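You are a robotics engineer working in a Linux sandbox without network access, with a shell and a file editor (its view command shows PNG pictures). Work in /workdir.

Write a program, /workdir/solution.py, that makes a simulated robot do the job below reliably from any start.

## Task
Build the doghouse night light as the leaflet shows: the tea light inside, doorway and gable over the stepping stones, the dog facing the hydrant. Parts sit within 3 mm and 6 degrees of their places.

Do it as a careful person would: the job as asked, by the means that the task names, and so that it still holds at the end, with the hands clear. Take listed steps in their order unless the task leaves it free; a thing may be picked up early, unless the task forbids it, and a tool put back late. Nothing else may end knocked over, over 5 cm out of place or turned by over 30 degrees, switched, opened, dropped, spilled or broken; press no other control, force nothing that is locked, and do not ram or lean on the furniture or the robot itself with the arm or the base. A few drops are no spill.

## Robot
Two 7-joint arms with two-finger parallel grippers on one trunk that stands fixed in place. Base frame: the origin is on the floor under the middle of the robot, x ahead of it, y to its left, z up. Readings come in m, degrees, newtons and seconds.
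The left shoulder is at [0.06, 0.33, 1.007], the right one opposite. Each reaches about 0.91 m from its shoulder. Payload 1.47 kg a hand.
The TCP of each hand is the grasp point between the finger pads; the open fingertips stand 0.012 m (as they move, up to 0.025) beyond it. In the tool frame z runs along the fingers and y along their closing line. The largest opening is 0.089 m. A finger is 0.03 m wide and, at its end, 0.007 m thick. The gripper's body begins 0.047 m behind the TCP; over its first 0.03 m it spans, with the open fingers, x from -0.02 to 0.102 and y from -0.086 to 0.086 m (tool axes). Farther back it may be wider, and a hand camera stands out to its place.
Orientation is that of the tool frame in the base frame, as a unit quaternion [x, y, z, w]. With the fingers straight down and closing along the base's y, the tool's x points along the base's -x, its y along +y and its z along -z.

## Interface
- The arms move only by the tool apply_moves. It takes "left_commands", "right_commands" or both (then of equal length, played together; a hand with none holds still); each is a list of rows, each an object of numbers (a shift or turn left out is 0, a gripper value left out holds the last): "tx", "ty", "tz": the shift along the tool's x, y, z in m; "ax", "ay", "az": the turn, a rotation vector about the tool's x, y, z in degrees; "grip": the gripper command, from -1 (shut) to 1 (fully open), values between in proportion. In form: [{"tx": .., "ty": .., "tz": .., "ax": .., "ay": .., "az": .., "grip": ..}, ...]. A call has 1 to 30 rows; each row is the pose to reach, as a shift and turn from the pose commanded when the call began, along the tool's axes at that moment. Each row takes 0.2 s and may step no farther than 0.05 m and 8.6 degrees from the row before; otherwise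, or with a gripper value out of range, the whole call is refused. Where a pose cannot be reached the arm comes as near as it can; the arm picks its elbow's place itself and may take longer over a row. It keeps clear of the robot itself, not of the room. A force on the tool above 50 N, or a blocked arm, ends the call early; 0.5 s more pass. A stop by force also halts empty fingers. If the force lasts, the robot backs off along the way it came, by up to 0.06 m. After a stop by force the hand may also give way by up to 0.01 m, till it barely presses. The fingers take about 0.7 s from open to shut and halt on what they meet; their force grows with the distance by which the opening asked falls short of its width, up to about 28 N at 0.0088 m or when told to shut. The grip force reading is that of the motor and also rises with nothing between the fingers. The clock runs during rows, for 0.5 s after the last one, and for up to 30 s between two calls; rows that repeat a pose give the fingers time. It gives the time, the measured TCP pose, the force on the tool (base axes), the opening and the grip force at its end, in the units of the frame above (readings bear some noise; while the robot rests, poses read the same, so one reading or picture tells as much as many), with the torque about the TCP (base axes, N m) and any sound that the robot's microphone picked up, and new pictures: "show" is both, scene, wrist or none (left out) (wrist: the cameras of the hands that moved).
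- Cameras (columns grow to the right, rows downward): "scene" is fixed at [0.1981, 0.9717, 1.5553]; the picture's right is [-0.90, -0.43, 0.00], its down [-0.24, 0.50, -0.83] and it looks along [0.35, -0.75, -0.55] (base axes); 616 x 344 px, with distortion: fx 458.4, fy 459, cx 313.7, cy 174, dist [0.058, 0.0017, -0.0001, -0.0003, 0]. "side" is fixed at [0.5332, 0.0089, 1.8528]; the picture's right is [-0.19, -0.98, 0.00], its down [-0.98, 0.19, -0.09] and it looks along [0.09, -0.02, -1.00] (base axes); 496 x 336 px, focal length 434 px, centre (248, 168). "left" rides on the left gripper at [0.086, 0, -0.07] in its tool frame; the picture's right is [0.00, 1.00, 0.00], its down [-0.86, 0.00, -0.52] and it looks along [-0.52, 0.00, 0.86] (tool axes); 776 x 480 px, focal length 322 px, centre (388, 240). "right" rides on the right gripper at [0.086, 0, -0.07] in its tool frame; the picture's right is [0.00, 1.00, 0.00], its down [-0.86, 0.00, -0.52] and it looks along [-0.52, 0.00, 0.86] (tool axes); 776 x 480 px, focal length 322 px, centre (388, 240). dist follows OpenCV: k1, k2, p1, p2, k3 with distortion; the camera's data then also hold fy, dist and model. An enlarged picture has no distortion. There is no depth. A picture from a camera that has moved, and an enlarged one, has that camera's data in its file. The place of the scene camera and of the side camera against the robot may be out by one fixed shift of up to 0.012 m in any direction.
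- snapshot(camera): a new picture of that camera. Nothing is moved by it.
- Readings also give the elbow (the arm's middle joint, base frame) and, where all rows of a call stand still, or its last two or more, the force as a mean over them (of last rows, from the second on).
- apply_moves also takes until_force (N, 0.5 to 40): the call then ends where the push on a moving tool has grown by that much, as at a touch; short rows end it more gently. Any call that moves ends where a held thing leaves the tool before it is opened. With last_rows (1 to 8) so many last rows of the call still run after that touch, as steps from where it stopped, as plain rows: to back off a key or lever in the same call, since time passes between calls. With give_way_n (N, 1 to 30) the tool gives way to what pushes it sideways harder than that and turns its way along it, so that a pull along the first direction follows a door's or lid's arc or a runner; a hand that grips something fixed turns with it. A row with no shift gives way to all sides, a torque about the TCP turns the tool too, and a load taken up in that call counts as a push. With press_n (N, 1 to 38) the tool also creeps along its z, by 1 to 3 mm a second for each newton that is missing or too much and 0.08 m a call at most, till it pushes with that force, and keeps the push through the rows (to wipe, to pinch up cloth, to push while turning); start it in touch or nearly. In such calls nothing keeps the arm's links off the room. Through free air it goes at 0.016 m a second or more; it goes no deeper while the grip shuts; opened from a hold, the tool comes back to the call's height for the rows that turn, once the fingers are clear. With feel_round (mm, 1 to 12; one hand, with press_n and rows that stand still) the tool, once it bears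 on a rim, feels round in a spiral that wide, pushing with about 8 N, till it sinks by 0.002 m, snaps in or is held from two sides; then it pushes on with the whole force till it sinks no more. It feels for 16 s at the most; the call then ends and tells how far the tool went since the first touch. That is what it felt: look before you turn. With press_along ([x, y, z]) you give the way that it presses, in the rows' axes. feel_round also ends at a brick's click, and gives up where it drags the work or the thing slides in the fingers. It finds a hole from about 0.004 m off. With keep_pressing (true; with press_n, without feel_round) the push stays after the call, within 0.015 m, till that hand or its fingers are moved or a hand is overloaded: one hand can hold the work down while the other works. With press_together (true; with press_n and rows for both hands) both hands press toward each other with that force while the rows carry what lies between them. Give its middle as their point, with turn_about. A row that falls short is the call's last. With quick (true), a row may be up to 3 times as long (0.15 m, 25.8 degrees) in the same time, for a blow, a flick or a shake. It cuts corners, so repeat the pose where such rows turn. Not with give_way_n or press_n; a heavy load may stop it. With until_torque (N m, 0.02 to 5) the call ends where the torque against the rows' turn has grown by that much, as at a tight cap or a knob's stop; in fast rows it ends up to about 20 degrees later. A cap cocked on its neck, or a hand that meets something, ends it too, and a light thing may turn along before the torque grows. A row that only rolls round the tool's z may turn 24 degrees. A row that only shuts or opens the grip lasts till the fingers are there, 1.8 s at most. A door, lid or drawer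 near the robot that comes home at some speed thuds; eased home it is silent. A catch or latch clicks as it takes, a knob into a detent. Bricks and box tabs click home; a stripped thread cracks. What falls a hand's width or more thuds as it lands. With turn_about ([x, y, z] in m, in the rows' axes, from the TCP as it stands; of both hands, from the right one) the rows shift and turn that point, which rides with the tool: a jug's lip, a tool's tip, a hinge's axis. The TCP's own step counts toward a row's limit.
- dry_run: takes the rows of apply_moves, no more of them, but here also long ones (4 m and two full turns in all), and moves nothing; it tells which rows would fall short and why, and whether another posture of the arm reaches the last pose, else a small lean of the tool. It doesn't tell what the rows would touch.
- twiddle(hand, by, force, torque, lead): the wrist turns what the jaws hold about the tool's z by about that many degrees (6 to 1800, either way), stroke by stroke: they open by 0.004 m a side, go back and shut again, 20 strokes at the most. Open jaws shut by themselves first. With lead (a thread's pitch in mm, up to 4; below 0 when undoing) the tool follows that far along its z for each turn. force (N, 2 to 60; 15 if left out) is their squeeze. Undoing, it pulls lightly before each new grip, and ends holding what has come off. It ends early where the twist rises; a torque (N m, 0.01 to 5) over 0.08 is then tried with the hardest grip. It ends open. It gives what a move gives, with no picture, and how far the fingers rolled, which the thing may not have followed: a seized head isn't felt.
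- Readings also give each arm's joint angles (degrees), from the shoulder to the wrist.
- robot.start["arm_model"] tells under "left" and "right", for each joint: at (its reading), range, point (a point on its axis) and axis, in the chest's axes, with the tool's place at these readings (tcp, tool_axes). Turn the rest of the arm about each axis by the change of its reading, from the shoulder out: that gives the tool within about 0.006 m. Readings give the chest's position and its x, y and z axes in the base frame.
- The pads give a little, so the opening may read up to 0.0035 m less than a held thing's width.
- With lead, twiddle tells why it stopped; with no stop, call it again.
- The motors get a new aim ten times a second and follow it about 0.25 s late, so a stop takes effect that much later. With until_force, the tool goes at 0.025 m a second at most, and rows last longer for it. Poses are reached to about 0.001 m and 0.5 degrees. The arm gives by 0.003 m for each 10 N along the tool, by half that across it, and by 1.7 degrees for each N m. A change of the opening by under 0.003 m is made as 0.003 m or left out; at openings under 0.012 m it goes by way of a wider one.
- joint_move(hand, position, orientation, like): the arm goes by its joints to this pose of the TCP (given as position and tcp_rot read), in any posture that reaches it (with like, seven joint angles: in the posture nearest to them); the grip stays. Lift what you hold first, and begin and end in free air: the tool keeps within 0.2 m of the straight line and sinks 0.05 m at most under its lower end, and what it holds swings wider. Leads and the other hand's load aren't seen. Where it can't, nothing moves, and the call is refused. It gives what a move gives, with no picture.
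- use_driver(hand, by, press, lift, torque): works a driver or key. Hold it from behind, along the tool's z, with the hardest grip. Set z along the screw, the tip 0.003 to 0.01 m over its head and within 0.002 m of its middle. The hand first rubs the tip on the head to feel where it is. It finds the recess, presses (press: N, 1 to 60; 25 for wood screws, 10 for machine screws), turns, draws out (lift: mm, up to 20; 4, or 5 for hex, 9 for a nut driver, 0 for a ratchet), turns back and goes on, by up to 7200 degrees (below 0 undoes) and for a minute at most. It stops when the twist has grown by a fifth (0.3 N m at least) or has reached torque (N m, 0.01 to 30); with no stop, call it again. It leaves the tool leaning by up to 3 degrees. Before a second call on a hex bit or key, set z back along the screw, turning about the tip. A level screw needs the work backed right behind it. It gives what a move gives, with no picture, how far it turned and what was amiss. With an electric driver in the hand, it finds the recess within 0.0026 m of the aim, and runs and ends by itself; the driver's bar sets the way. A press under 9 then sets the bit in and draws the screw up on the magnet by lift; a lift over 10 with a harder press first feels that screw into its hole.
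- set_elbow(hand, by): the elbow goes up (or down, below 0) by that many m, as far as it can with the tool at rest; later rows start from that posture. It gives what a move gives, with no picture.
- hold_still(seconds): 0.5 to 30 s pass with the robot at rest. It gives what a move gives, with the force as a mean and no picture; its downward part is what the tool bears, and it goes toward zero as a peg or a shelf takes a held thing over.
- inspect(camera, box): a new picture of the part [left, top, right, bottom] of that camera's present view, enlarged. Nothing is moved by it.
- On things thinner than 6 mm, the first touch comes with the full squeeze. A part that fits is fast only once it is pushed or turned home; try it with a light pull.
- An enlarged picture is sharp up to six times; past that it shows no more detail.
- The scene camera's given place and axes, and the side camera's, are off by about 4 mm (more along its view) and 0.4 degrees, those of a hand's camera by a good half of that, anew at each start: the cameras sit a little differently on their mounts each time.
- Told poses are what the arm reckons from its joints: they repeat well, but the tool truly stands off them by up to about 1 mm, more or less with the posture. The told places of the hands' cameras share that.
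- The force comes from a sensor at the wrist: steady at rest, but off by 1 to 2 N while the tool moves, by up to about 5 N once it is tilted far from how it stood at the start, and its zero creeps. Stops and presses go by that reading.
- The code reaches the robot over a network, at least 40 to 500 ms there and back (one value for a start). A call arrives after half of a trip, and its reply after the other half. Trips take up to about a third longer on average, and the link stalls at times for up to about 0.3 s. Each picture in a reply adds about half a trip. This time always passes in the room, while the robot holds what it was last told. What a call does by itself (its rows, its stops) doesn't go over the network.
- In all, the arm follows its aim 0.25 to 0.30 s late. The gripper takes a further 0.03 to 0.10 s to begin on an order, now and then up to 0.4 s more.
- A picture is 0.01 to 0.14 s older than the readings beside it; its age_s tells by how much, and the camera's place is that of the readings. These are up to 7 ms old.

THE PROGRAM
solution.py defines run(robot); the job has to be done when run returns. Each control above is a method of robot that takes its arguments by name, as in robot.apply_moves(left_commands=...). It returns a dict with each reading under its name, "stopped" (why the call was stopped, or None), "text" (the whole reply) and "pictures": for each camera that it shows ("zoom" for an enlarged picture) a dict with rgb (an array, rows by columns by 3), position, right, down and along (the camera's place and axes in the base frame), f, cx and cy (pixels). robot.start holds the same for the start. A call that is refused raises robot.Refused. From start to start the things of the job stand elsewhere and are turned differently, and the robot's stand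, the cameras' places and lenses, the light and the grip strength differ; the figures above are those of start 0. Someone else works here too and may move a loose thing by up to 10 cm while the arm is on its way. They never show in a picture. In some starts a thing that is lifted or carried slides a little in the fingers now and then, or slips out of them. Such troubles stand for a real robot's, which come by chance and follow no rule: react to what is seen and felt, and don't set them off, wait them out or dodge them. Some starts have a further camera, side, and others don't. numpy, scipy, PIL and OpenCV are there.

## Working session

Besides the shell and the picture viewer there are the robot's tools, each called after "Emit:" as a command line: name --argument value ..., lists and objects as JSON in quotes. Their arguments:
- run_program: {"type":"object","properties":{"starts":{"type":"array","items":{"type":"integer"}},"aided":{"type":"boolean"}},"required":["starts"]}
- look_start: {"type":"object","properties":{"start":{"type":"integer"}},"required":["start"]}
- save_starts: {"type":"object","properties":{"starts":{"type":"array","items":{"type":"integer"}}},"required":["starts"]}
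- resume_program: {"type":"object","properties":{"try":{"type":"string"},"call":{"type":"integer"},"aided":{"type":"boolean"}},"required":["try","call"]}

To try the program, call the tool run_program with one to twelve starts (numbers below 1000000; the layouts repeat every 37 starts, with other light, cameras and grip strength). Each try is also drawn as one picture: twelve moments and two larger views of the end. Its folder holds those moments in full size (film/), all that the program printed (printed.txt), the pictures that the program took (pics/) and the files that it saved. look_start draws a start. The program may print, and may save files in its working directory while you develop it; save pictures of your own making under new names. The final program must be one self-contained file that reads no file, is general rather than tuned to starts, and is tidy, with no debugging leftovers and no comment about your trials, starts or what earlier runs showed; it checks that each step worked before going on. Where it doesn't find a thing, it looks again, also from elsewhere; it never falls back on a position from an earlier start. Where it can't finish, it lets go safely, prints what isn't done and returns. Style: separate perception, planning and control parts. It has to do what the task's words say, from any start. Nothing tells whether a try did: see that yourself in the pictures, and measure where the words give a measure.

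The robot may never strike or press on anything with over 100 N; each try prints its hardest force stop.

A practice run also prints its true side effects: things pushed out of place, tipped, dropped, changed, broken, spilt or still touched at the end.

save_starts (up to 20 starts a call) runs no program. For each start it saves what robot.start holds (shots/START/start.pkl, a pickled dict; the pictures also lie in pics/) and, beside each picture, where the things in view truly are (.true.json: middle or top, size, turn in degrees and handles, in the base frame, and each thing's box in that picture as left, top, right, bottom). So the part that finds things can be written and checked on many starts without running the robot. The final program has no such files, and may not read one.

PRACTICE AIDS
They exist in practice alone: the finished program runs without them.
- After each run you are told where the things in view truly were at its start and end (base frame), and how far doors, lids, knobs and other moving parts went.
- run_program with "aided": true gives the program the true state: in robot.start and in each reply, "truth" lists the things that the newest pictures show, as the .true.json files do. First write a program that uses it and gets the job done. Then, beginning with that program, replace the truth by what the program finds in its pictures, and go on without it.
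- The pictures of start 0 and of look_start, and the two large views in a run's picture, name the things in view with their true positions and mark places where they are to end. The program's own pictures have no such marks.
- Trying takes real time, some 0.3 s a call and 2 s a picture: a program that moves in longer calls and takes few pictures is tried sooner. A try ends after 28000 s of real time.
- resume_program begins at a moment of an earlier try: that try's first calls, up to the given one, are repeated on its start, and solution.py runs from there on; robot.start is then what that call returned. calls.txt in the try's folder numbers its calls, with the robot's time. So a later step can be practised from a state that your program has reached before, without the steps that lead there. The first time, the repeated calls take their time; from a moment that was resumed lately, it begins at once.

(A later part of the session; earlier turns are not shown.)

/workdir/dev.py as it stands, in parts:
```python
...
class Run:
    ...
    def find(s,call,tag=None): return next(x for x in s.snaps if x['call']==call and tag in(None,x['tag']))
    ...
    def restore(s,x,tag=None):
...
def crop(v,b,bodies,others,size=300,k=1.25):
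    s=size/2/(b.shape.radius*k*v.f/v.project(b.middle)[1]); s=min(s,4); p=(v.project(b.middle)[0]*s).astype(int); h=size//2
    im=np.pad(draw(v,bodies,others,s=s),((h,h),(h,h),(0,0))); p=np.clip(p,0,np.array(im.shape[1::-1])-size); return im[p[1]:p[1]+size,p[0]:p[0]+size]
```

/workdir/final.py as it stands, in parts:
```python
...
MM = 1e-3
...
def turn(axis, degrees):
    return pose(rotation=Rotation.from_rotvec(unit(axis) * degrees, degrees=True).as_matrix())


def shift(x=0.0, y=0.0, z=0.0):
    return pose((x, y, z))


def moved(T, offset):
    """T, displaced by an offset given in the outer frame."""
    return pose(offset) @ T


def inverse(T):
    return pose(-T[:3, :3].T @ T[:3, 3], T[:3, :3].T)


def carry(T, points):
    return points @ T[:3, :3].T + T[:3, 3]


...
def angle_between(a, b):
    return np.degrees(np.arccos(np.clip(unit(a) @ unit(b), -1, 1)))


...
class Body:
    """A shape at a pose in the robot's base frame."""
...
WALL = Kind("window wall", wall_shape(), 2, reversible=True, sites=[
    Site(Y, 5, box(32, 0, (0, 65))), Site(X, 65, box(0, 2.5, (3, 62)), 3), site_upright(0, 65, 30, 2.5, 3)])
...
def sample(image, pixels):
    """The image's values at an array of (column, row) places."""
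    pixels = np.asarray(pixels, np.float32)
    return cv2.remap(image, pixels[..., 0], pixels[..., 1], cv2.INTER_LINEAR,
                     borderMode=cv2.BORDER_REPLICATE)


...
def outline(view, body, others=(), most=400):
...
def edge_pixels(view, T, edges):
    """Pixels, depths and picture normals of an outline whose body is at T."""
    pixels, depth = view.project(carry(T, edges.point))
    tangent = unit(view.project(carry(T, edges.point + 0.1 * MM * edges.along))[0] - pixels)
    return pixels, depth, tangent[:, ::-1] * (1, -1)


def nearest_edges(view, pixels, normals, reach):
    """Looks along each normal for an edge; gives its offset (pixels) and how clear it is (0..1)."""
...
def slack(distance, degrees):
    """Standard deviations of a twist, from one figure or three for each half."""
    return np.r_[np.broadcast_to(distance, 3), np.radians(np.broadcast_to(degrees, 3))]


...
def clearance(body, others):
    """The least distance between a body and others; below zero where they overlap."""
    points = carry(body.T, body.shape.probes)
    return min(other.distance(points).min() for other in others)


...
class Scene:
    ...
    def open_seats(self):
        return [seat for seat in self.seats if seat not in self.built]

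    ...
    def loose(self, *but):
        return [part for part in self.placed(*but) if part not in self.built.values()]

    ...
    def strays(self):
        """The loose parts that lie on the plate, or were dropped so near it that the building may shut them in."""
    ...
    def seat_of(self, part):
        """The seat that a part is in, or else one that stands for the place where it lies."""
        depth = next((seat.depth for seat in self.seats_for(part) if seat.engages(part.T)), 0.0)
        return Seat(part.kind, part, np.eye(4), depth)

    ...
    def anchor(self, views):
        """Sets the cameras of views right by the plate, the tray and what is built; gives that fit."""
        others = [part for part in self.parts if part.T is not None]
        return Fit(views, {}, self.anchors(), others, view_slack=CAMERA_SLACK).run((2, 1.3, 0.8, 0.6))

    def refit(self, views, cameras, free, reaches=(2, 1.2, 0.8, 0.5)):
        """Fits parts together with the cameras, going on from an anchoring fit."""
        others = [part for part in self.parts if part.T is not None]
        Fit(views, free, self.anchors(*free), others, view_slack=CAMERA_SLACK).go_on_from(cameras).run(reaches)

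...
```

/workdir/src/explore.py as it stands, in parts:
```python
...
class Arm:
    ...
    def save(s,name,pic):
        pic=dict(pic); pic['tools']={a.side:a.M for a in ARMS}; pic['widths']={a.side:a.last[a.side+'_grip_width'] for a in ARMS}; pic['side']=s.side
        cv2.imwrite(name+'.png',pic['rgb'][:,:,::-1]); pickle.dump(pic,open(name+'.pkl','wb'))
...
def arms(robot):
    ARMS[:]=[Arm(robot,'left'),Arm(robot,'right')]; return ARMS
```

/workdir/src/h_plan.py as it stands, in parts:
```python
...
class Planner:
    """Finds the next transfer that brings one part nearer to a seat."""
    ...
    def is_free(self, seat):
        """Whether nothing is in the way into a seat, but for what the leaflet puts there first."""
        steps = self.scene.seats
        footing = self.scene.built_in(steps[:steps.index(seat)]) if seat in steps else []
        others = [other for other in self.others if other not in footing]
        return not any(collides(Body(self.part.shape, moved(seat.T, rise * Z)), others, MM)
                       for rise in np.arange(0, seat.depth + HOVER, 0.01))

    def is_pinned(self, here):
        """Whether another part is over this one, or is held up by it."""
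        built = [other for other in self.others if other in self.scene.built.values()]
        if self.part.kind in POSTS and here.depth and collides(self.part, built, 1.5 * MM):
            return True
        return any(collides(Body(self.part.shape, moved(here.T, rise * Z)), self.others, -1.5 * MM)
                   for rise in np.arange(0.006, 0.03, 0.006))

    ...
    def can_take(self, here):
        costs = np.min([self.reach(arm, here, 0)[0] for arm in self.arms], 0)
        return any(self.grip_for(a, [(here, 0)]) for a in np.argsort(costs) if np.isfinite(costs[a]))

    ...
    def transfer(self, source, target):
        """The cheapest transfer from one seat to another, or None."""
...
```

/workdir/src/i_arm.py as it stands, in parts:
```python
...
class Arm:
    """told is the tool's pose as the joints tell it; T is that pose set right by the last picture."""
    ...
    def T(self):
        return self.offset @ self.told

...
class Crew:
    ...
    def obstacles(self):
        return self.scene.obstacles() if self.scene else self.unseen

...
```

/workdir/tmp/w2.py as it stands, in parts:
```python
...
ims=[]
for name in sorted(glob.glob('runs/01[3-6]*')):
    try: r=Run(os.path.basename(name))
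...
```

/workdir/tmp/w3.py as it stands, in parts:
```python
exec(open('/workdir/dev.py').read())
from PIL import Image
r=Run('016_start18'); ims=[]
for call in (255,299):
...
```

View /workdir/tmp/o.png

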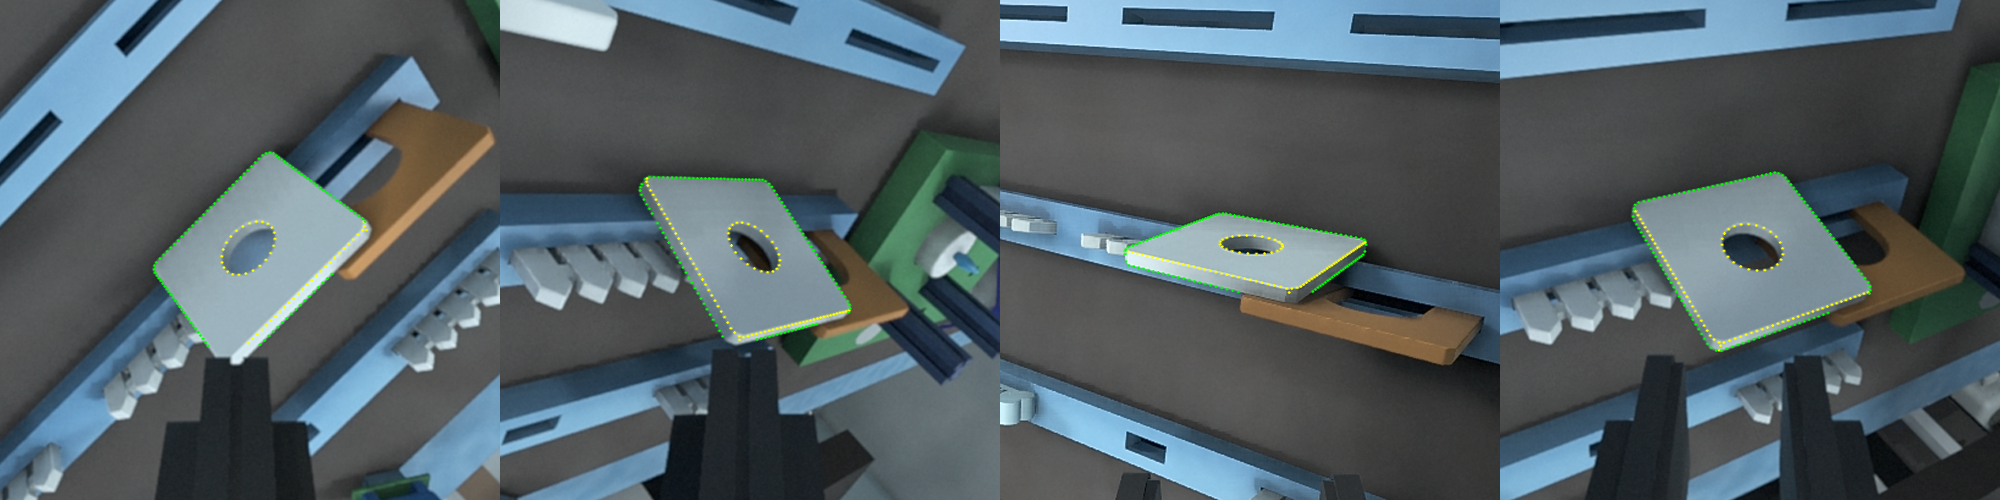

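```bash
cd /workdir && export OMP_NUM_THREADS=1 && cat > tmp/w4.py <<'E'
exec(open('/workdir/dev.py').read())
r=Run('016_start18'); x=r.find(284,'plan'); sc,_,_=r.restore(x)
rb=NS(start=r.rec['start']); arms=[Arm(rb,'left'),Arm(rb,'right')]
for a in arms: a.q=a.home_q; a.told=a.home
arms[0].partner,arms[1].partner=arms[1],arms[0]
w=[p for p in sc.loose() if p.kind is WALL][0]; seat=sc.open_seats[0]; print(seat.kind.name, seat.local[:3,3])
P=Planner(sc,arms,w); here=sc.seat_of(w)
print('pinned',P.is_pinned(here),'free',P.is_free(seat),'take',P.can_take(here), 'serve', P.can_take(seat))
for o in P.others:
    d=[round(1e3*min(clearance(Body(w.shape,moved(w.T,r*Z)),[o]),clearance(o,[Body(w.shape,moved(w.T,r*Z))])),1) for r in (0,.006,.012,.018,.024)]
    if min(d)<10: print(o.kind.name,d)
print(P.transfer(here,seat))
print([ (c[0].min(0),c[0].max(0)) for c in x['clutter']])
E
python3 tmp/w4.py
```

```text
window wall [ 0.     -0.0375  0.    ]
pinned True free True take True serve True
doorway wall [np.float64(-2.3), np.float64(-2.4), np.float64(-1.4), np.float64(0.0), np.float64(1.5)]
picket fence [np.float64(2.8), np.float64(3.8), np.float64(4.7), np.float64(5.9), np.float64(7.1)]
Transfer(arm=<__main__.Arm object at 0x7fa5196b5d30>, part=Part(shape=<__main__.Shape object at 0x7fa5199588a0>, T=array([[-0.0061, -0.9719, -0.2353,  0.6726],
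       [ 1.    , -0.0057, -0.0022,  0.2028],
       [ 0.0008, -0.2353,  0.9719,  0.7514],
       [ 0.    ,  0.    ,  0.    ,  1.    ]]), kind=Kind(name='window wall', shape=<__main__.Shape object at 0x7fa5199588a0>, folds=2, sites=[Site(axis=array([0., 1., 0.]), width=5, patch=array([[-32.,   0.,   0.],
       [-32.,   0.,  65.],
       [-32.,   0.,   0.],
       [-32.,   0.,  65.],
       [ 32.,   0.,   0.],
       [ 32.,   0.,  65.],
       [ 32.,   0.,   0.],
       [ 32.,   0.,  65.]]), flaw=0.0), Site(axis=array([1., 0., 0.]), width=65, patch=array([[ 0. , -2.5,  3. ],
       [ 0. , -2.5, 62. ],
       [ 0. ,  2.5,  3. ],
       [ 0. ,  2.5, 62. ],
       [ 0. , -2.5,  3. ],
       [ 0. , -2.5, 62. ],
       [ 0. ,  2.5,  3. ],
       [ 0. ,  2.5, 62. ]]), flaw=3), Site(axis=array([0., 0., 1.]), width=65, patch=array([[-30. ,  -2.5,  32.5],
       [-30. ,  -2.5,  32.5],
       [-30. ,   2.5,  32.5],
       [-30. ,   2.5,  32.5],
       [ 30. ,  -2.5,  32.5],
       [ 30. ,  -2.5,  32.5],
       [ 30. ,   2.5,  32.5],
       [ 30. ,   2.5,  32.5]]), flaw=3)], twirls=(), ups=(array([0., 1., 0.]), array([-0., -1., -0.])), reversible=True), studied=True, last_seen=array([[-0.0011,  1.    ,  0.0026,  0.7399],
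       [ 1.    ,  0.0011, -0.0014,  0.2499],
       [-0.0014,  0.0026, -1.    ,  0.8501],
       [ 0.    ,  0.    ,  0.    ,  1.    ]]), sought=False, dropped=False, failures=Counter()), grip=Grip(tool=array([[ 1.    ,  0.    ,  0.    ,  0.003 ],
       [ 0.    , -1.    ,  0.    ,  0.    ],
       [ 0.    ,  0.    , -1.    ,  0.0722],
       [ 0.    ,  0.    ,  0.    ,  1.    ]]), width=0.005), seat=Seat(kind=Kind(name='window wall', shape=<__main__.Shape object at 0x7fa5199588a0>, folds=2, sites=[Site(axis=array([0., 1., 0.]), width=5, patch=array([[-32.,   0.,   0.],
       [-32.,   0.,  65.],
       [-32.,   0.,   0.],
       [-32.,   0.,  65.],
       [ 32.,   0.,   0.],
       [ 32.,   0.,  65.],
       [ 32.,   0.,   0.],
       [ 32.,   0.,  65.]]), flaw=0.0), Site(axis=array([1., 0., 0.]), width=65, patch=array([[ 0. , -2.5,  3. ],
       [ 0. , -2.5, 62. ],
       [ 0. ,  2.5,  3. ],
       [ 0. ,  2.5, 62. ],
       [ 0. , -2.5,  3. ],
       [ 0. , -2.5, 62. ],
       [ 0. ,  2.5,  3. ],
       [ 0. ,  2.5, 62. ]]), flaw=3), Site(axis=array([0., 0., 1.]), width=65, patch=array([[-30. ,  -2.5,  32.5],
       [-30. ,  -2.5,  32.5],
       [-30. ,   2.5,  32.5],
       [-30. ,   2.5,  32.5],
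       [ 30. ,  -2.5,  32.5],
       [ 30. ,  -2.5,  32.5],
       [ 30. ,   2.5,  32.5],
       [ 30. ,   2.5,  32.5]]), flaw=3)], twirls=(), ups=(array([0., 1., 0.]), array([-0., -1., -0.])), reversible=True), host=Body(shape=<__main__.Shape object at 0x7fa51991f950>, T=array([[ 1.    , -0.0003,  0.0018,  0.6482],
       [ 0.0003,  1.    ,  0.0004,  0.0071],
       [-0.0018, -0.0004,  1.    ,  0.7709],
       [ 0.    ,  0.    ,  0.    ,  1.    ]])), local=array([[ 1.    ,  0.    ,  0.    ,  0.    ],
       [ 0.    ,  1.    ,  0.    , -0.0375],
       [ 0.    ,  0.    ,  1.    ,  0.    ],
       [ 0.    ,  0.    ,  0.    ,  1.    ]]), depth=0.066), symmetry=array([[1., 0., 0., 0.],
       [0., 1., 0., 0.],
       [0., 0., 1., 0.],
       [0., 0., 0., 1.]]), cost=np.float64(5.044873106708321), manner=(<__main__.Arm object at 0x7fa5196b5d30>, np.int64(35)), postures=[array([[ 0.2349,  0.4979, -0.0208,  1.8843, -0.0853,  0.5295,  1.8633],
       [ 0.238 ,  0.3915, -0.0176,  1.9062, -0.0823,  0.6141,  1.8611],
       [ 0.2338,  0.4617, -0.0187,  1.8753, -0.0824,  0.5747,  1.859 ]]), array([[0.5464, 0.9486, 0.0002, 0.9735, 0.0012, 1.2208, 0.5465],
       [0.5463, 0.9272, 0.0002, 0.8827, 0.0012, 1.333 , 0.5465],
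       [0.5464, 0.9432, 0.0002, 0.7375, 0.0011, 1.4622, 0.5468]])])
[]
```

```bash
cd /workdir && export OMP_NUM_THREADS=1 && cat > tmp/w5.py <<'E'
exec(open('/workdir/dev.py').read())
from PIL import Image
r=Run('016_start17')
rb=NS(start=r.rec['start']); arms=[Arm(rb,'left'),Arm(rb,'right')]
for a in arms: a.q=a.home_q; a.told=a.home
arms[0].partner,arms[1].partner=arms[1],arms[0]
ims=[]
for call in (288,334,783):
    sc,views,_=r.restore(call,'audit')
    w=sc.strays()[0]
    P=Planner(sc,arms,w); here=sc.seat_of(w)
    print(call,'pinned',P.is_pinned(here),'take',P.can_take(here), 'depth',here.depth)
    for o in P.others:
        d=[round(float(1e3*min(clearance(Body(w.shape,moved(w.T,r_*Z)),[o]),clearance(o,[Body(w.shape,moved(w.T,r_*Z))]))),1) for r_ in (0,.006,.012,.018,.024)]
        if min(d)<10: print('  ',o.kind.name,(carry(inverse(sc.plate.T),o.middle)*1e3).round(),d, 'pinned',Planner(sc,arms,o).is_pinned(sc.seat_of(o)))
    if call!=783:
      for v in views[:2]: ims.append(crop(v,w,[w],sc.obstacles(w),size=500,k=2.0)[:,:,::-1])
Image.fromarray(np.hstack(ims)).save('tmp/o.png')
E
python3 tmp/w5.py
```

```text
288 pinned True take True depth 0.0
   house post [ 38. -37.  26.] [-1.6, -1.6, -1.6, -1.6, 0.1] pinned True
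   window wall [38. -0. 33.] [5.8, 5.7, 5.6, 6.3, 9.8] pinned False
   window wall [  1. -38.  33.] [2.3, 2.3, 2.3, 2.2, 4.0] pinned False
   fence post [  38. -112.   11.] [0.3, 0.2, 0.2, 0.2, 2.2] pinned False
334 pinned True take True depth 0.0
   house post [ 38. -37.  26.] [-1.8, -1.8, -1.8, -1.7, -0.0] pinned True
   fence post [  38. -112.   11.] [-0.3, -0.3, -0.3, -0.3, 2.3] pinned False
783 pinned False take True depth 0.0
   house post [ 38. -35.  26.] [-1.6, -1.4, -1.3, -1.2, 0.4] pinned True
   fence post [  38. -112.   11.] [-0.6, -0.6, -0.6, 0.5, 3.9] pinned False
```

View /workdir/tmp/o.png

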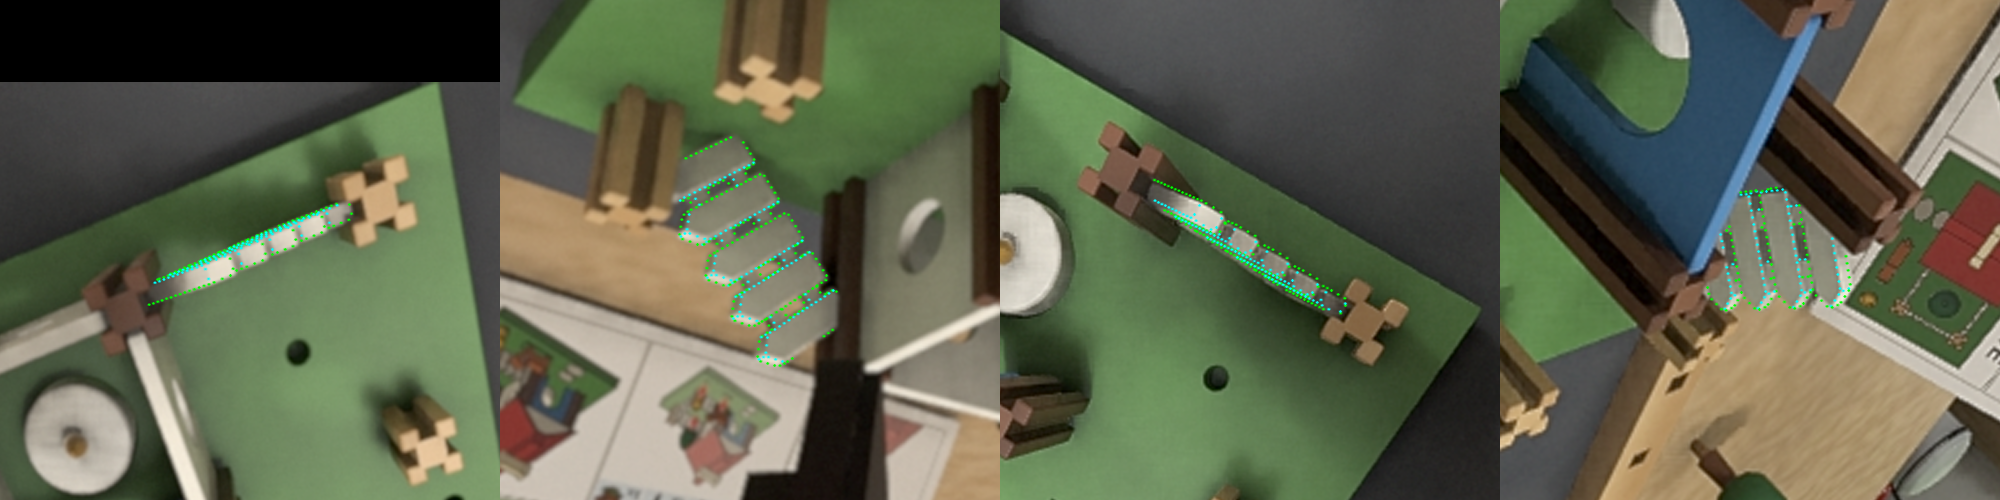

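```bash
cd /workdir && cp -r src src_bak4 && cat src/d_fit.py src/a_geom.py ed.py tmp/t4.py
```

```text
# ======================================================================
# Perception: fitting shapes to the edges in pictures
# ======================================================================

def sample(image, pixels):
    """The image's values at an array of (column, row) places."""
    pixels = np.asarray(pixels, np.float32)
    return cv2.remap(image, pixels[..., 0], pixels[..., 1], cv2.INTER_LINEAR,
                     borderMode=cv2.BORDER_REPLICATE)


class View:
    """A picture, the pose of its camera, and what of the robot is in its way."""

    def __init__(self, picture, T, hand=None, screens=(), cast=0.0):
        self.rgb, self.f, self.cast = picture["rgb"], picture["f"], cast
        self.centre = np.array([picture["cx"], picture["cy"]]) - 0.5
        self.size = np.array(self.rgb.shape[1::-1])
        self.T, self.told, self.hand, self.screens = T, T, hand, list(screens)
        self.tones = cv2.GaussianBlur(np.sqrt(self.rgb.astype(np.float32) + 6), (0, 0), 0.9)

    @property
    def eye(self):
        return self.T[:3, 3]

    def project(self, points):
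        """Pixels and depths of points."""
        local = (points - self.eye) @ self.T[:3, :3]
        depth = np.maximum(local[..., 2], 1e-3)
        return self.centre + self.f * local[..., :2] / depth[..., None], depth

    def frames(self, pixels, border=3):
        return np.all((pixels > border) & (pixels < self.size - 1 - border), axis=-1)

    def lands(self, pixels, height):
        """Where the rays through pixels meet a level plane."""
        rays = np.column_stack([(pixels - self.centre) / self.f, np.ones(len(pixels))]) @ self.T[:3, :3].T
        return self.eye + rays * ((height - self.eye[2]) / np.minimum(rays[:, 2], -1e-3))[:, None]

    def sees(self, points, bodies):
        seen = self.frames(self.project(points)[0])
        for body in [*bodies, *self.screens]:
            index = np.flatnonzero(seen)
            seen[index] = ~body.hides(self.eye, points[index])
        return seen


@dataclass
class Outline:
    """The edges of a body that show in one view, as samples in the body's frame."""
    point: np.ndarray
    along: np.ndarray
    weight: np.ndarray
    outward: np.ndarray
    is_rim: np.ndarray


def outline(view, body, others=(), most=400):
    s = body.shape
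    ray = unit(carry(inverse(body.T), view.eye) - s.edge_point)
    front1, front2 = np.sum(ray * s.edge_n1, 1) > 0, np.sum(ray * s.edge_n2, 1) > 0
    is_rim = front1 != front2
    across = np.cross(ray, s.edge_along)
    shown = np.linalg.norm(across, axis=1)
    index = np.flatnonzero((is_rim | (front1 & s.edge_is_sharp)) & (shown > 0.25))
    index = index[view.frames(view.project(carry(body.T, s.edge_point[index]))[0])]
    if len(index) > 1.5 * most:
        index = index[np.linspace(0, len(index) - 1, int(1.5 * most)).astype(int)]
    both = s.edge_n1[index] + s.edge_n2[index]
    seen = view.sees(carry(body.T, s.edge_point[index] + 0.2 * MM * unit(both)), [body, *others])
    index, both = index[seen], both[seen]
    side = unit(across[index]) * np.sign(np.sum(across[index] * both, 1))[:, None]
    outward = np.where(is_rim[index, None], side, unit(both))
    inset = both / (1 + np.sum(s.edge_n1[index] * s.edge_n2[index], 1))[:, None]
    point = s.edge_point[index] + s.edge_rounding[index, None] * (outward - inset)
    trusted = is_rim[index] | s.edge_is_mark[index]
    weight = s.edge_length[index] * shown[index] * np.where(trusted, 1.0, 0.35)
    return Outline(point, s.edge_along[index], weight, outward, is_rim[index])


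def edge_pixels(view, T, edges):
    """Pixels, depths and picture normals of an outline whose body is at T."""
    pixels, depth = view.project(carry(T, edges.point))
    tangent = unit(view.project(carry(T, edges.point + 0.1 * MM * edges.along))[0] - pixels)
    return pixels, depth, tangent[:, ::-1] * (1, -1)


def nearest_edges(view, pixels, normals, reach):
    """Looks along each normal for an edge; gives its offset (pixels) and how clear it is (0..1)."""
    span = int(np.ceil(2 * reach)) + 2
    steps = np.arange(-span, span + 1)
    line = pixels[:, None] + steps[:, None] * normals[:, None]
    beside = 1.5 * normals[:, None, ::-1] * (1, -1)
    tones = [sample(view.tones, line + k * beside) for k in (-1, 0, 1)]
    profile = sum(tones) / 3
    slope = np.linalg.norm(profile[:, 2:] - profile[:, :-2], axis=2) / 2
    sideways = np.linalg.norm(tones[2] - tones[0], axis=2)[:, 2:-2] / 3
    before, here, after = slope[:, :-2], slope[:, 1:-1], slope[:, 2:]
    clear = np.maximum(here - sideways - 0.04, 0) * ((here >= before) & (here > after))
    merit = clear ** 0.7 * np.exp(-0.5 * (steps[2:-2] / reach) ** 2)
    best = np.arange(len(pixels)), merit.argmax(1)
    bend = np.maximum(2 * here[best] - before[best] - after[best], 1e-6)
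    offset = steps[2:-2][best[1]] + np.clip(0.5 * (after[best] - before[best]) / bend, -0.5, 0.5)
    return offset, clear[best] / (clear[best] + 0.12)


def slack(distance, degrees):
    """Standard deviations of a twist, from one figure or three for each half."""
    return np.r_[np.broadcast_to(distance, 3), np.radians(np.broadcast_to(degrees, 3))]


class Fit:
    """Moves bodies, and cameras, until their outlines lie on the edges in the views.

    free: {body: slack of its present pose}. anchors: bodies of known pose, which hold the
    cameras. others: bodies that only hide things. view_slack: how far each camera may be from
    its told pose. mount_slack: the same for an error that all views of one hand share.
    """

    def __init__(self, views, free, anchors=(), others=(), view_slack=None, mount_slack=None):
        self.views, self.free = list(views), dict(free)
        self.shown = [*free, *anchors]
        self.bodies = self.shown + [b for b in others if b not in self.shown]
        self.start = {body: body.T for body in free}
        self.slack = dict(free)
        if view_slack is not None:
            self.slack.update({view: view_slack for view in views})
        if mount_slack is not None:
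            self.slack.update({view.hand: mount_slack for view in views})
        self.column = {key: slice(6 * i, 6 * i + 6) for i, key in enumerate(self.slack)}
        self.state = np.zeros(6 * len(self.slack))
        self.prior = 1 / np.ravel(list(self.slack.values())) ** 2
        self.information = np.diag(self.prior)

    def go_on_from(self, earlier):
        """Takes over the camera errors that an earlier fit has found."""
        for key in self.column.keys() - self.free.keys():
            self.state[self.column[key]] = earlier.twist(key)
        return self

    def run(self, reaches=(3, 2, 1.2, 0.7, 0.5)):
        """One round for each reach: how far (mm) an edge may be from where it is expected."""
        for reach in reaches:
            pairs = [(view, body, outline(view, body, [b for b in self.bodies if b is not body]))
                     for view in self.views for body in self.shown]
            pairs = [pair for pair in pairs if len(pair[2].point) > 5]
            for _ in range(2 if pairs else 0):
                self._step(*map(np.concatenate, zip(*[self._equations(*p, reach * MM) for p in pairs])))
        return self

    def twist(self, key):
        return self.state[self.column[key]] if key in self.column else np.zeros(6)

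    def spread(self, key):
        """What is left of the uncertainty of a body's or camera's twist."""
        return np.sqrt(np.diag(np.linalg.inv(self.information))[self.column[key]])

    def _equations(self, view, body, edges, reach):
        pixels, depth, normals = edge_pixels(view, body.T, edges)
        per_metre = view.f / np.median(depth)
        reach = max(reach * per_metre, 1.3)
        offset, clear = nearest_edges(view, pixels, normals, reach)
        local = carry(inverse(view.T) @ body.T, edges.point)
        slope = np.column_stack([normals, -np.sum(normals * local[:, :2], 1) / depth]) * (view.f / depth)[:, None]
        J = np.zeros((len(offset), len(self.state)))
        for key in (view, view.hand):
            if key in self.column:
                J[:, self.column[key]] = -np.hstack([slope, np.cross(local, slope)])
        if body in self.column:
            slope = slope @ view.T[:3, :3].T @ body.T[:3, :3]
            J[:, self.column[body]] = np.hstack([slope, np.cross(edges.point, slope)])
        noise = np.hypot(0.4, 0.15 * MM * per_metre)
        weight = clear * edges.weight / (8 * MM) / noise ** 2
        return J, offset, weight, np.full(len(offset), max(0.6 * reach, 1.2 * noise))

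    def _step(self, J, offset, weight, scale):
        step = np.zeros(len(self.state))
        for widening in (2.0, 1.3, 1.0, 1.0):
            robust = weight / (1 + ((offset - J @ step) / (widening * scale)) ** 2) ** 2
            self.information = (J.T * robust) @ J + np.diag(self.prior)
            step = np.linalg.solve(self.information, (J.T * robust) @ offset - self.prior * self.state)
        self.state += step
        for body in self.free:
            body.T = nudge(body.T, step[self.column[body]])
            self.state[self.column[body]] = twist_between(self.start[body], body.T)
        for view in self.views:
            if view in self.column or view.hand in self.column:
                view.T = nudge(view.told, self.twist(view) + self.twist(view.hand))


def edge_support(views, body, others=(), tolerance=0.5 * MM):
    """The share of a body's outline that lies on edges in the views, and that outline's length."""
    found = total = 0.0
    for view in views:
        edges = outline(view, body, others)
        if len(edges.point) > 5:
            pixels, depth, normals = edge_pixels(view, body.T, edges)
            reach = max(tolerance * view.f / np.median(depth), 1.0)
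            offset, clear = nearest_edges(view, pixels, normals, reach)
            found += edges.weight @ (np.minimum(1, 1.5 * clear) * np.exp(-0.5 * (offset / reach) ** 2))
            total += edges.weight.sum()
    return found / max(total, 1e-9), total
import collections
import contextlib
import functools
import itertools
from dataclasses import dataclass, field

import cv2
import numpy as np
from scipy.spatial import ConvexHull
from scipy.spatial.transform import Rotation

MM = 1e-3
X, Y, Z = np.eye(3)


# ======================================================================
# Geometry
# ======================================================================

def unit(v):
    v = np.asarray(v, float)
    return v / np.maximum(np.linalg.norm(v, axis=-1, keepdims=True), 1e-12)


def pose(position=(0, 0, 0), rotation=None):
    T = np.eye(4)
    T[:3, 3] = position
    if rotation is not None:
        T[:3, :3] = rotation
    return T


def turn(axis, degrees):
    return pose(rotation=Rotation.from_rotvec(unit(axis) * degrees, degrees=True).as_matrix())


def shift(x=0.0, y=0.0, z=0.0):
    return pose((x, y, z))


def moved(T, offset):
    """T, displaced by an offset given in the outer frame."""
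    return pose(offset) @ T


def inverse(T):
    return pose(-T[:3, :3].T @ T[:3, 3], T[:3, :3].T)


def carry(T, points):
    return points @ T[:3, :3].T + T[:3, 3]


def rotvec(R):
    return Rotation.from_matrix(R).as_rotvec()


def nudge(T, twist):
    """T, shifted by twist[:3] and turned by twist[3:], both in its own axes."""
    return T @ pose(twist[:3], Rotation.from_rotvec(twist[3:]).as_matrix())


def twist_between(A, B):
    """The twist that nudges A into B."""
    D = inverse(A) @ B
    return np.r_[D[:3, 3], rotvec(D[:3, :3])]


def gap(A, B):
    """Distance (m) and angle (degrees) between two poses."""
    twist = twist_between(A, B)
    return np.linalg.norm(twist[:3]), np.degrees(np.linalg.norm(twist[3:]))


def angle_between(a, b):
    return np.degrees(np.arccos(np.clip(unit(a) @ unit(b), -1, 1)))


def align(a, b):
    """The smallest rotation that takes direction a to direction b."""
    axis = np.cross(a, b)
    if np.linalg.norm(axis) < 1e-9:
        axis = np.cross(a, X if abs(unit(a)[0]) < 0.9 else Y)
    return turn(axis, angle_between(a, b))


def heading(v):
    return np.degrees(np.arctan2(v[1], v[0]))


def direction(azimuth, elevation):
    """The direction of a look toward an azimuth, so many degrees below the horizon."""
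    a, e = np.radians([azimuth, elevation])
    return np.array([np.cos(a) * np.cos(e), np.sin(a) * np.cos(e), -np.sin(e)])
class F:
    def __init__(s,n): s.p=f'/workdir/src/{n}.py'; s.s=open(s.p).read()
    def __enter__(s): return s
    def __exit__(s,t,*a):
        if t is None: open(s.p,'w').write(s.s)
    def rep(s,a,b,n=1):
        assert s.s.count(a)>=1,('missing',a); assert n is None or s.s.count(a)==n,('count',s.s.count(a),a); s.s=s.s.replace(a,b)
    def between(s,a,b,new):
        i=s.s.index(a); j=s.s.index(b,i) if b else len(s.s); s.s=s.s[:i]+new+s.s[j:]
exec(open('/workdir/dev.py').read())
import sys
for n in [int(a) for a in sys.argv[1:]]:
    sc=offline_scene(n); arms=fake_arms(n); txt=f'{n}: '; t0=time.time()
    for seat in sc.seats:
        for k in range(5):
            t=time.time(); tr=next_transfer(sc,arms,seat); t=time.time()-t
            if tr is None: txt+=f' ***{seat.kind.name} NONE {t:.0f}s***'; p=next(p for p in sc.loose() if p.kind is seat.kind); p.T=seat.T; sc.built[seat]=p; break
            a=angle_between((tr.part.T@tr.grip.tool)[:3,2],-Z); tr.part.put(tr.seat.T@tr.symmetry); b=angle_between((tr.seat.T@tr.symmetry@tr.grip.tool)[:3,2],-Z)
            txt+=f" {tr.part.kind.name.split()[0][:4]}{'' if tr.seat is seat else '>RACK' if tr.seat.depth else '>MAT'}:{tr.arm.side[0]}{tr.cost:.0f}"+(f'/{a:.0f}' if a>3 or b>3 else '')+(f'/{b:.0f}' if abs(a-b)>3 else '')+(f'({t:.0f}s)' if t>2 else '')
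            if tr.seat is seat: sc.built[seat]=tr.part; break
    print(txt,f'{time.time()-t0:.0f}s',flush=True)
```

```bash
cd /workdir && export OMP_NUM_THREADS=1 && cat > tmp/w6.py <<'E'
exec(open('/workdir/dev.py').read())
def chamfer_support(views, body, others):
    total=0.0; n=0
    for view in views:
        edges=outline(view,body,others,most=2000)
        slanting=(np.abs(edges.along[:,0]*edges.along[:,2])>0.4)&(np.abs(edges.point[:,0])>0.025)
        if slanting.any():
            pixels,_,normals=(a[slanting] for a in edge_pixels(view,body.T,edges))
            dx,dy=(sample(cv2.Sobel(view.tones,cv2.CV_32F,*o),pixels[None])[0] for o in ((1,0),(0,1)))
            across=dx*normals[:,:1]+dy*normals[:,1:]; along=dx*normals[:,1:]-dy*normals[:,:1]
            total+=np.sum(np.sum(along**2,1)/(np.sum(along**2+across**2,1)+0.5)); n+=slanting.sum()
    return total/max(n,1),n
def end_misfit(views,body,others):
    # offsets at the ends of the chamfers
    res=[]
    for view in views:
        edges=outline(view,body,others,most=2000)
        slanting=(np.abs(edges.along[:,0]*edges.along[:,2])>0.4)&(np.abs(edges.point[:,0])>0.025)
        if slanting.any():
            pixels,depth,normals=(a[slanting] for a in edge_pixels(view,body.T,edges))
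            k=view.f/np.median(depth)*MM
            off,clear=nearest_edges(view,pixels,normals,max(0.8*k,1.3)); res+=list(np.minimum(np.abs(off/k),0.8))
    return np.mean(res) if res else 0
for name in sorted(glob.glob('runs/01[3-6]*')):
    try: r=Run(os.path.basename(name))
    except Exception as e: continue
    for x in r.snaps or []:
        if x['tag']=='study' and x['args'][0][1] in (5,6,7):
            sc,views,args=r.restore(x); p=args[0]
            cameras=sc.anchor(views); sc.refit(views,cameras,{p:slack(3*MM,6)},(3,2,1.2,0.8,0.5))
            cr=[]
            for a in (0,90):
                b=Body(p.shape,p.T@shift(*p.shape.middle)@turn(Y,a)@shift(*-p.shape.middle))
                cr.append((*chamfer_support(views,b,sc.obstacles(p)),end_misfit(views,b,sc.obstacles(p))))
            print(name,x['call'],'seat' if sc.seat_of(p).depth else '    ',np.round(cr,2).tolist(), 'tilt',round(angle_between(p.T[:3,2],Z)), 'x tilt',round(angle_between(p.T[:3,0],Z)),flush=True)
E
python3 tmp/w6.py
```

```text
runs/014_start4 212 seat [[0.04, 14.0, 0.12], [0.17, 16.0, 0.27]] tilt 3 x tilt 90
runs/015_start10 205 seat [[0.2, 14.0, 0.32], [0.18, 16.0, 0.31]] tilt 0 x tilt 90
runs/015_start10 250      [[0.06, 20.0, 0.23], [0.1, 19.0, 0.24]] tilt 106 x tilt 90
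runs/015_start10 279      [[0.21, 16.0, 0.34], [0.22, 14.0, 0.39]] tilt 90 x tilt 17
runs/015_start10 313      [[0.24, 8.0, 0.33], [0.42, 6.0, 0.53]] tilt 90 x tilt 180
runs/015_start10 335      [[0.44, 20.0, 0.76], [0.53, 18.0, 0.79]] tilt 179 x tilt 89
runs/015_start10 350      [[0.24, 15.0, 0.65], [0.26, 18.0, 0.64]] tilt 1 x tilt 91
runs/015_start10 446      [[0.13, 24.0, 0.24], [0.23, 24.0, 0.37]] tilt 90 x tilt 45
runs/015_start10 515      [[0.03, 24.0, 0.24], [0.11, 24.0, 0.24]] tilt 106 x tilt 90
runs/015_start10 546      [[0.13, 20.0, 0.28], [0.05, 18.0, 0.13]] tilt 90 x tilt 90
runs/015_start10 557      [[0.07, 24.0, 0.25], [0.09, 24.0, 0.32]] tilt 91 x tilt 90
runs/015_start10 989      [[0.19, 13.0, 0.57], [0.14, 13.0, 0.51]] tilt 172 x tilt 83
runs/015_start10 1000      [[0.03, 18.0, 0.2], [0.14, 23.0, 0.31]] tilt 91 x tilt 73
runs/015_start10 1028      [[0.02, 18.0, 0.09], [0.1, 18.0, 0.23]] tilt 90 x tilt 90
runs/015_start10 1107      [[0.09, 22.0, 0.22], [0.17, 22.0, 0.28]] tilt 106 x tilt 90
runs/015_start10 1681 seat [[0.43, 7.0, 0.5], [0.3, 8.0, 0.33]] tilt 180 x tilt 90
runs/015_start10 1773      [[0.18, 16.0, 0.29], [0.09, 20.0, 0.2]] tilt 166 x tilt 76
runs/015_start10 2543      [[0.15, 18.0, 0.28], [0.19, 18.0, 0.35]] tilt 90 x tilt 179
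runs/015_start10 2775 seat [[0.1, 10.0, 0.22], [0.2, 14.0, 0.25]] tilt 180 x tilt 90
runs/015_start10 3509 seat [[0.25, 12.0, 0.35], [0.2, 13.0, 0.29]] tilt 0 x tilt 90
runs/015_start10 3593      [[0.24, 20.0, 0.33], [0.15, 24.0, 0.23]] tilt 180 x tilt 90
runs/015_start10 3812 seat [[0.04, 10.0, 0.2], [0.16, 12.0, 0.21]] tilt 180 x tilt 90
runs/015_start10 4067 seat [[0.19, 14.0, 0.24], [0.23, 12.0, 0.27]] tilt 180 x tilt 90
runs/015_start10 4129      [[0.19, 22.0, 0.21], [0.16, 24.0, 0.24]] tilt 90 x tilt 1
runs/015_start10 4218 seat [[0.1, 4.0, 0.03], [0.1, 4.0, 0.04]] tilt 180 x tilt 90
runs/015_start10 4948      [[0.09, 19.0, 0.2], [0.01, 18.0, 0.14]] tilt 75 x tilt 91
runs/015_start10 5142      [[0.08, 12.0, 0.23], [0.01, 13.0, 0.08]] tilt 90 x tilt 66
runs/015_start10 5444 seat [[0.16, 14.0, 0.29], [0.14, 14.0, 0.3]] tilt 1 x tilt 90
runs/015_start10 5574 seat [[0.08, 14.0, 0.15], [0.08, 14.0, 0.15]] tilt 180 x tilt 90
runs/015_start10 5667 seat [[0.16, 14.0, 0.27], [0.24, 14.0, 0.28]] tilt 180 x tilt 90
runs/015_start11 228      [[0.01, 18.0, 0.18], [0.13, 16.0, 0.36]] tilt 104 x tilt 93
runs/015_start11 276      [[0.11, 20.0, 0.32], [0.09, 20.0, 0.3]] tilt 90 x tilt 106
runs/015_start11 307      [[0.01, 16.0, 0.08], [0.08, 16.0, 0.2]] tilt 90 x tilt 90
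runs/015_start11 350      [[0.19, 6.0, 0.25], [0.27, 2.0, 0.11]] tilt 90 x tilt 0
runs/015_start14 166      [[0.28, 10.0, 0.39], [0.33, 10.0, 0.49]] tilt 90 x tilt 180
runs/015_start14 220      [[0.03, 18.0, 0.15], [0.11, 16.0, 0.25]] tilt 90 x tilt 90
runs/015_start14 285      [[0.02, 16.0, 0.13], [0.1, 16.0, 0.21]] tilt 90 x tilt 90
runs/015_start17 657      [[0.38, 18.0, 0.7], [0.37, 16.0, 0.68]] tilt 10 x tilt 89
runs/015_start7 165 seat [[0.1, 14.0, 0.2], [0.13, 14.0, 0.25]] tilt 180 x tilt 90
runs/015_start8 613      [[0.03, 19.0, 0.19], [0.13, 18.0, 0.24]] tilt 99 x tilt 86
runs/015_start8 885      [[0.31, 9.0, 0.67], [0.29, 9.0, 0.71]] tilt 174 x tilt 86
runs/015_start8 895      [[0.2, 17.0, 0.31], [0.2, 19.0, 0.29]] tilt 168 x tilt 90
runs/015_start8 974      [[0.05, 12.0, 0.21], [0.16, 14.0, 0.31]] tilt 24 x tilt 78
runs/015_start8 1111      [[0.2, 18.0, 0.54], [0.18, 20.0, 0.51]] tilt 9 x tilt 94
runs/015_start8 1257 seat [[0.24, 14.0, 0.33], [0.22, 16.0, 0.32]] tilt 180 x tilt 90
runs/015_start8 1297 seat [[0.04, 14.0, 0.15], [0.08, 14.0, 0.2]] tilt 0 x tilt 90
runs/016_start17 326 seat [[0.2, 14.0, 0.25], [0.21, 16.0, 0.27]] tilt 1 x tilt 90
runs/016_start17 391 seat [[0.37, 10.0, 0.51], [0.23, 11.0, 0.38]] tilt 179 x tilt 90
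runs/016_start17 478      [[0.16, 4.0, 0.18], [0.01, 4.0, 0.02]] tilt 90 x tilt 0
runs/016_start17 527 seat [[0.13, 4.0, 0.31], [0.14, 4.0, 0.27]] tilt 180 x tilt 90
runs/016_start17 651 seat [[0.08, 5.0, 0.25], [0.06, 7.0, 0.2]] tilt 1 x tilt 91
runs/016_start18 192      [[0.11, 14.0, 0.2], [0.04, 15.0, 0.17]] tilt 62 x tilt 89
runs/016_start18 222      [[0.03, 20.0, 0.21], [0.09, 20.0, 0.3]] tilt 90 x tilt 31
runs/016_start18 255      [[0.15, 14.0, 0.31], [0.24, 16.0, 0.36]] tilt 90 x tilt 166
runs/016_start18 288      [[0.07, 16.0, 0.2], [0.11, 18.0, 0.19]] tilt 14 x tilt 90
runs/016_start18 299      [[0.18, 18.0, 0.25], [0.09, 20.0, 0.22]] tilt 14 x tilt 90
runs/016_start18 310      [[0.19, 16.0, 0.24], [0.07, 18.0, 0.19]] tilt 14 x tilt 90
runs/016_start18 322      [[0.15, 18.0, 0.27], [0.08, 20.0, 0.22]] tilt 14 x tilt 90
runs/016_start22 209 seat [[0.45, 4.0, 0.62], [0.47, 6.0, 0.58]] tilt 1 x tilt 90
runs/016_start22 313      [[0.07, 9.0, 0.27], [0.08, 8.0, 0.29]] tilt 90 x tilt 0
runs/016_start23 214 seat [[0.41, 6.0, 0.48], [0.27, 6.0, 0.35]] tilt 0 x tilt 90
runs/016_start8 263 seat [[0.08, 6.0, 0.2], [0.22, 10.0, 0.25]] tilt 0 x tilt 90
runs/016_start8 290      [[0.01, 20.0, 0.13], [0.1, 20.0, 0.24]] tilt 109 x tilt 90
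runs/016_start8 393 seat [[0.05, 14.0, 0.14], [0.1, 14.0, 0.18]] tilt 0 x tilt 90
```

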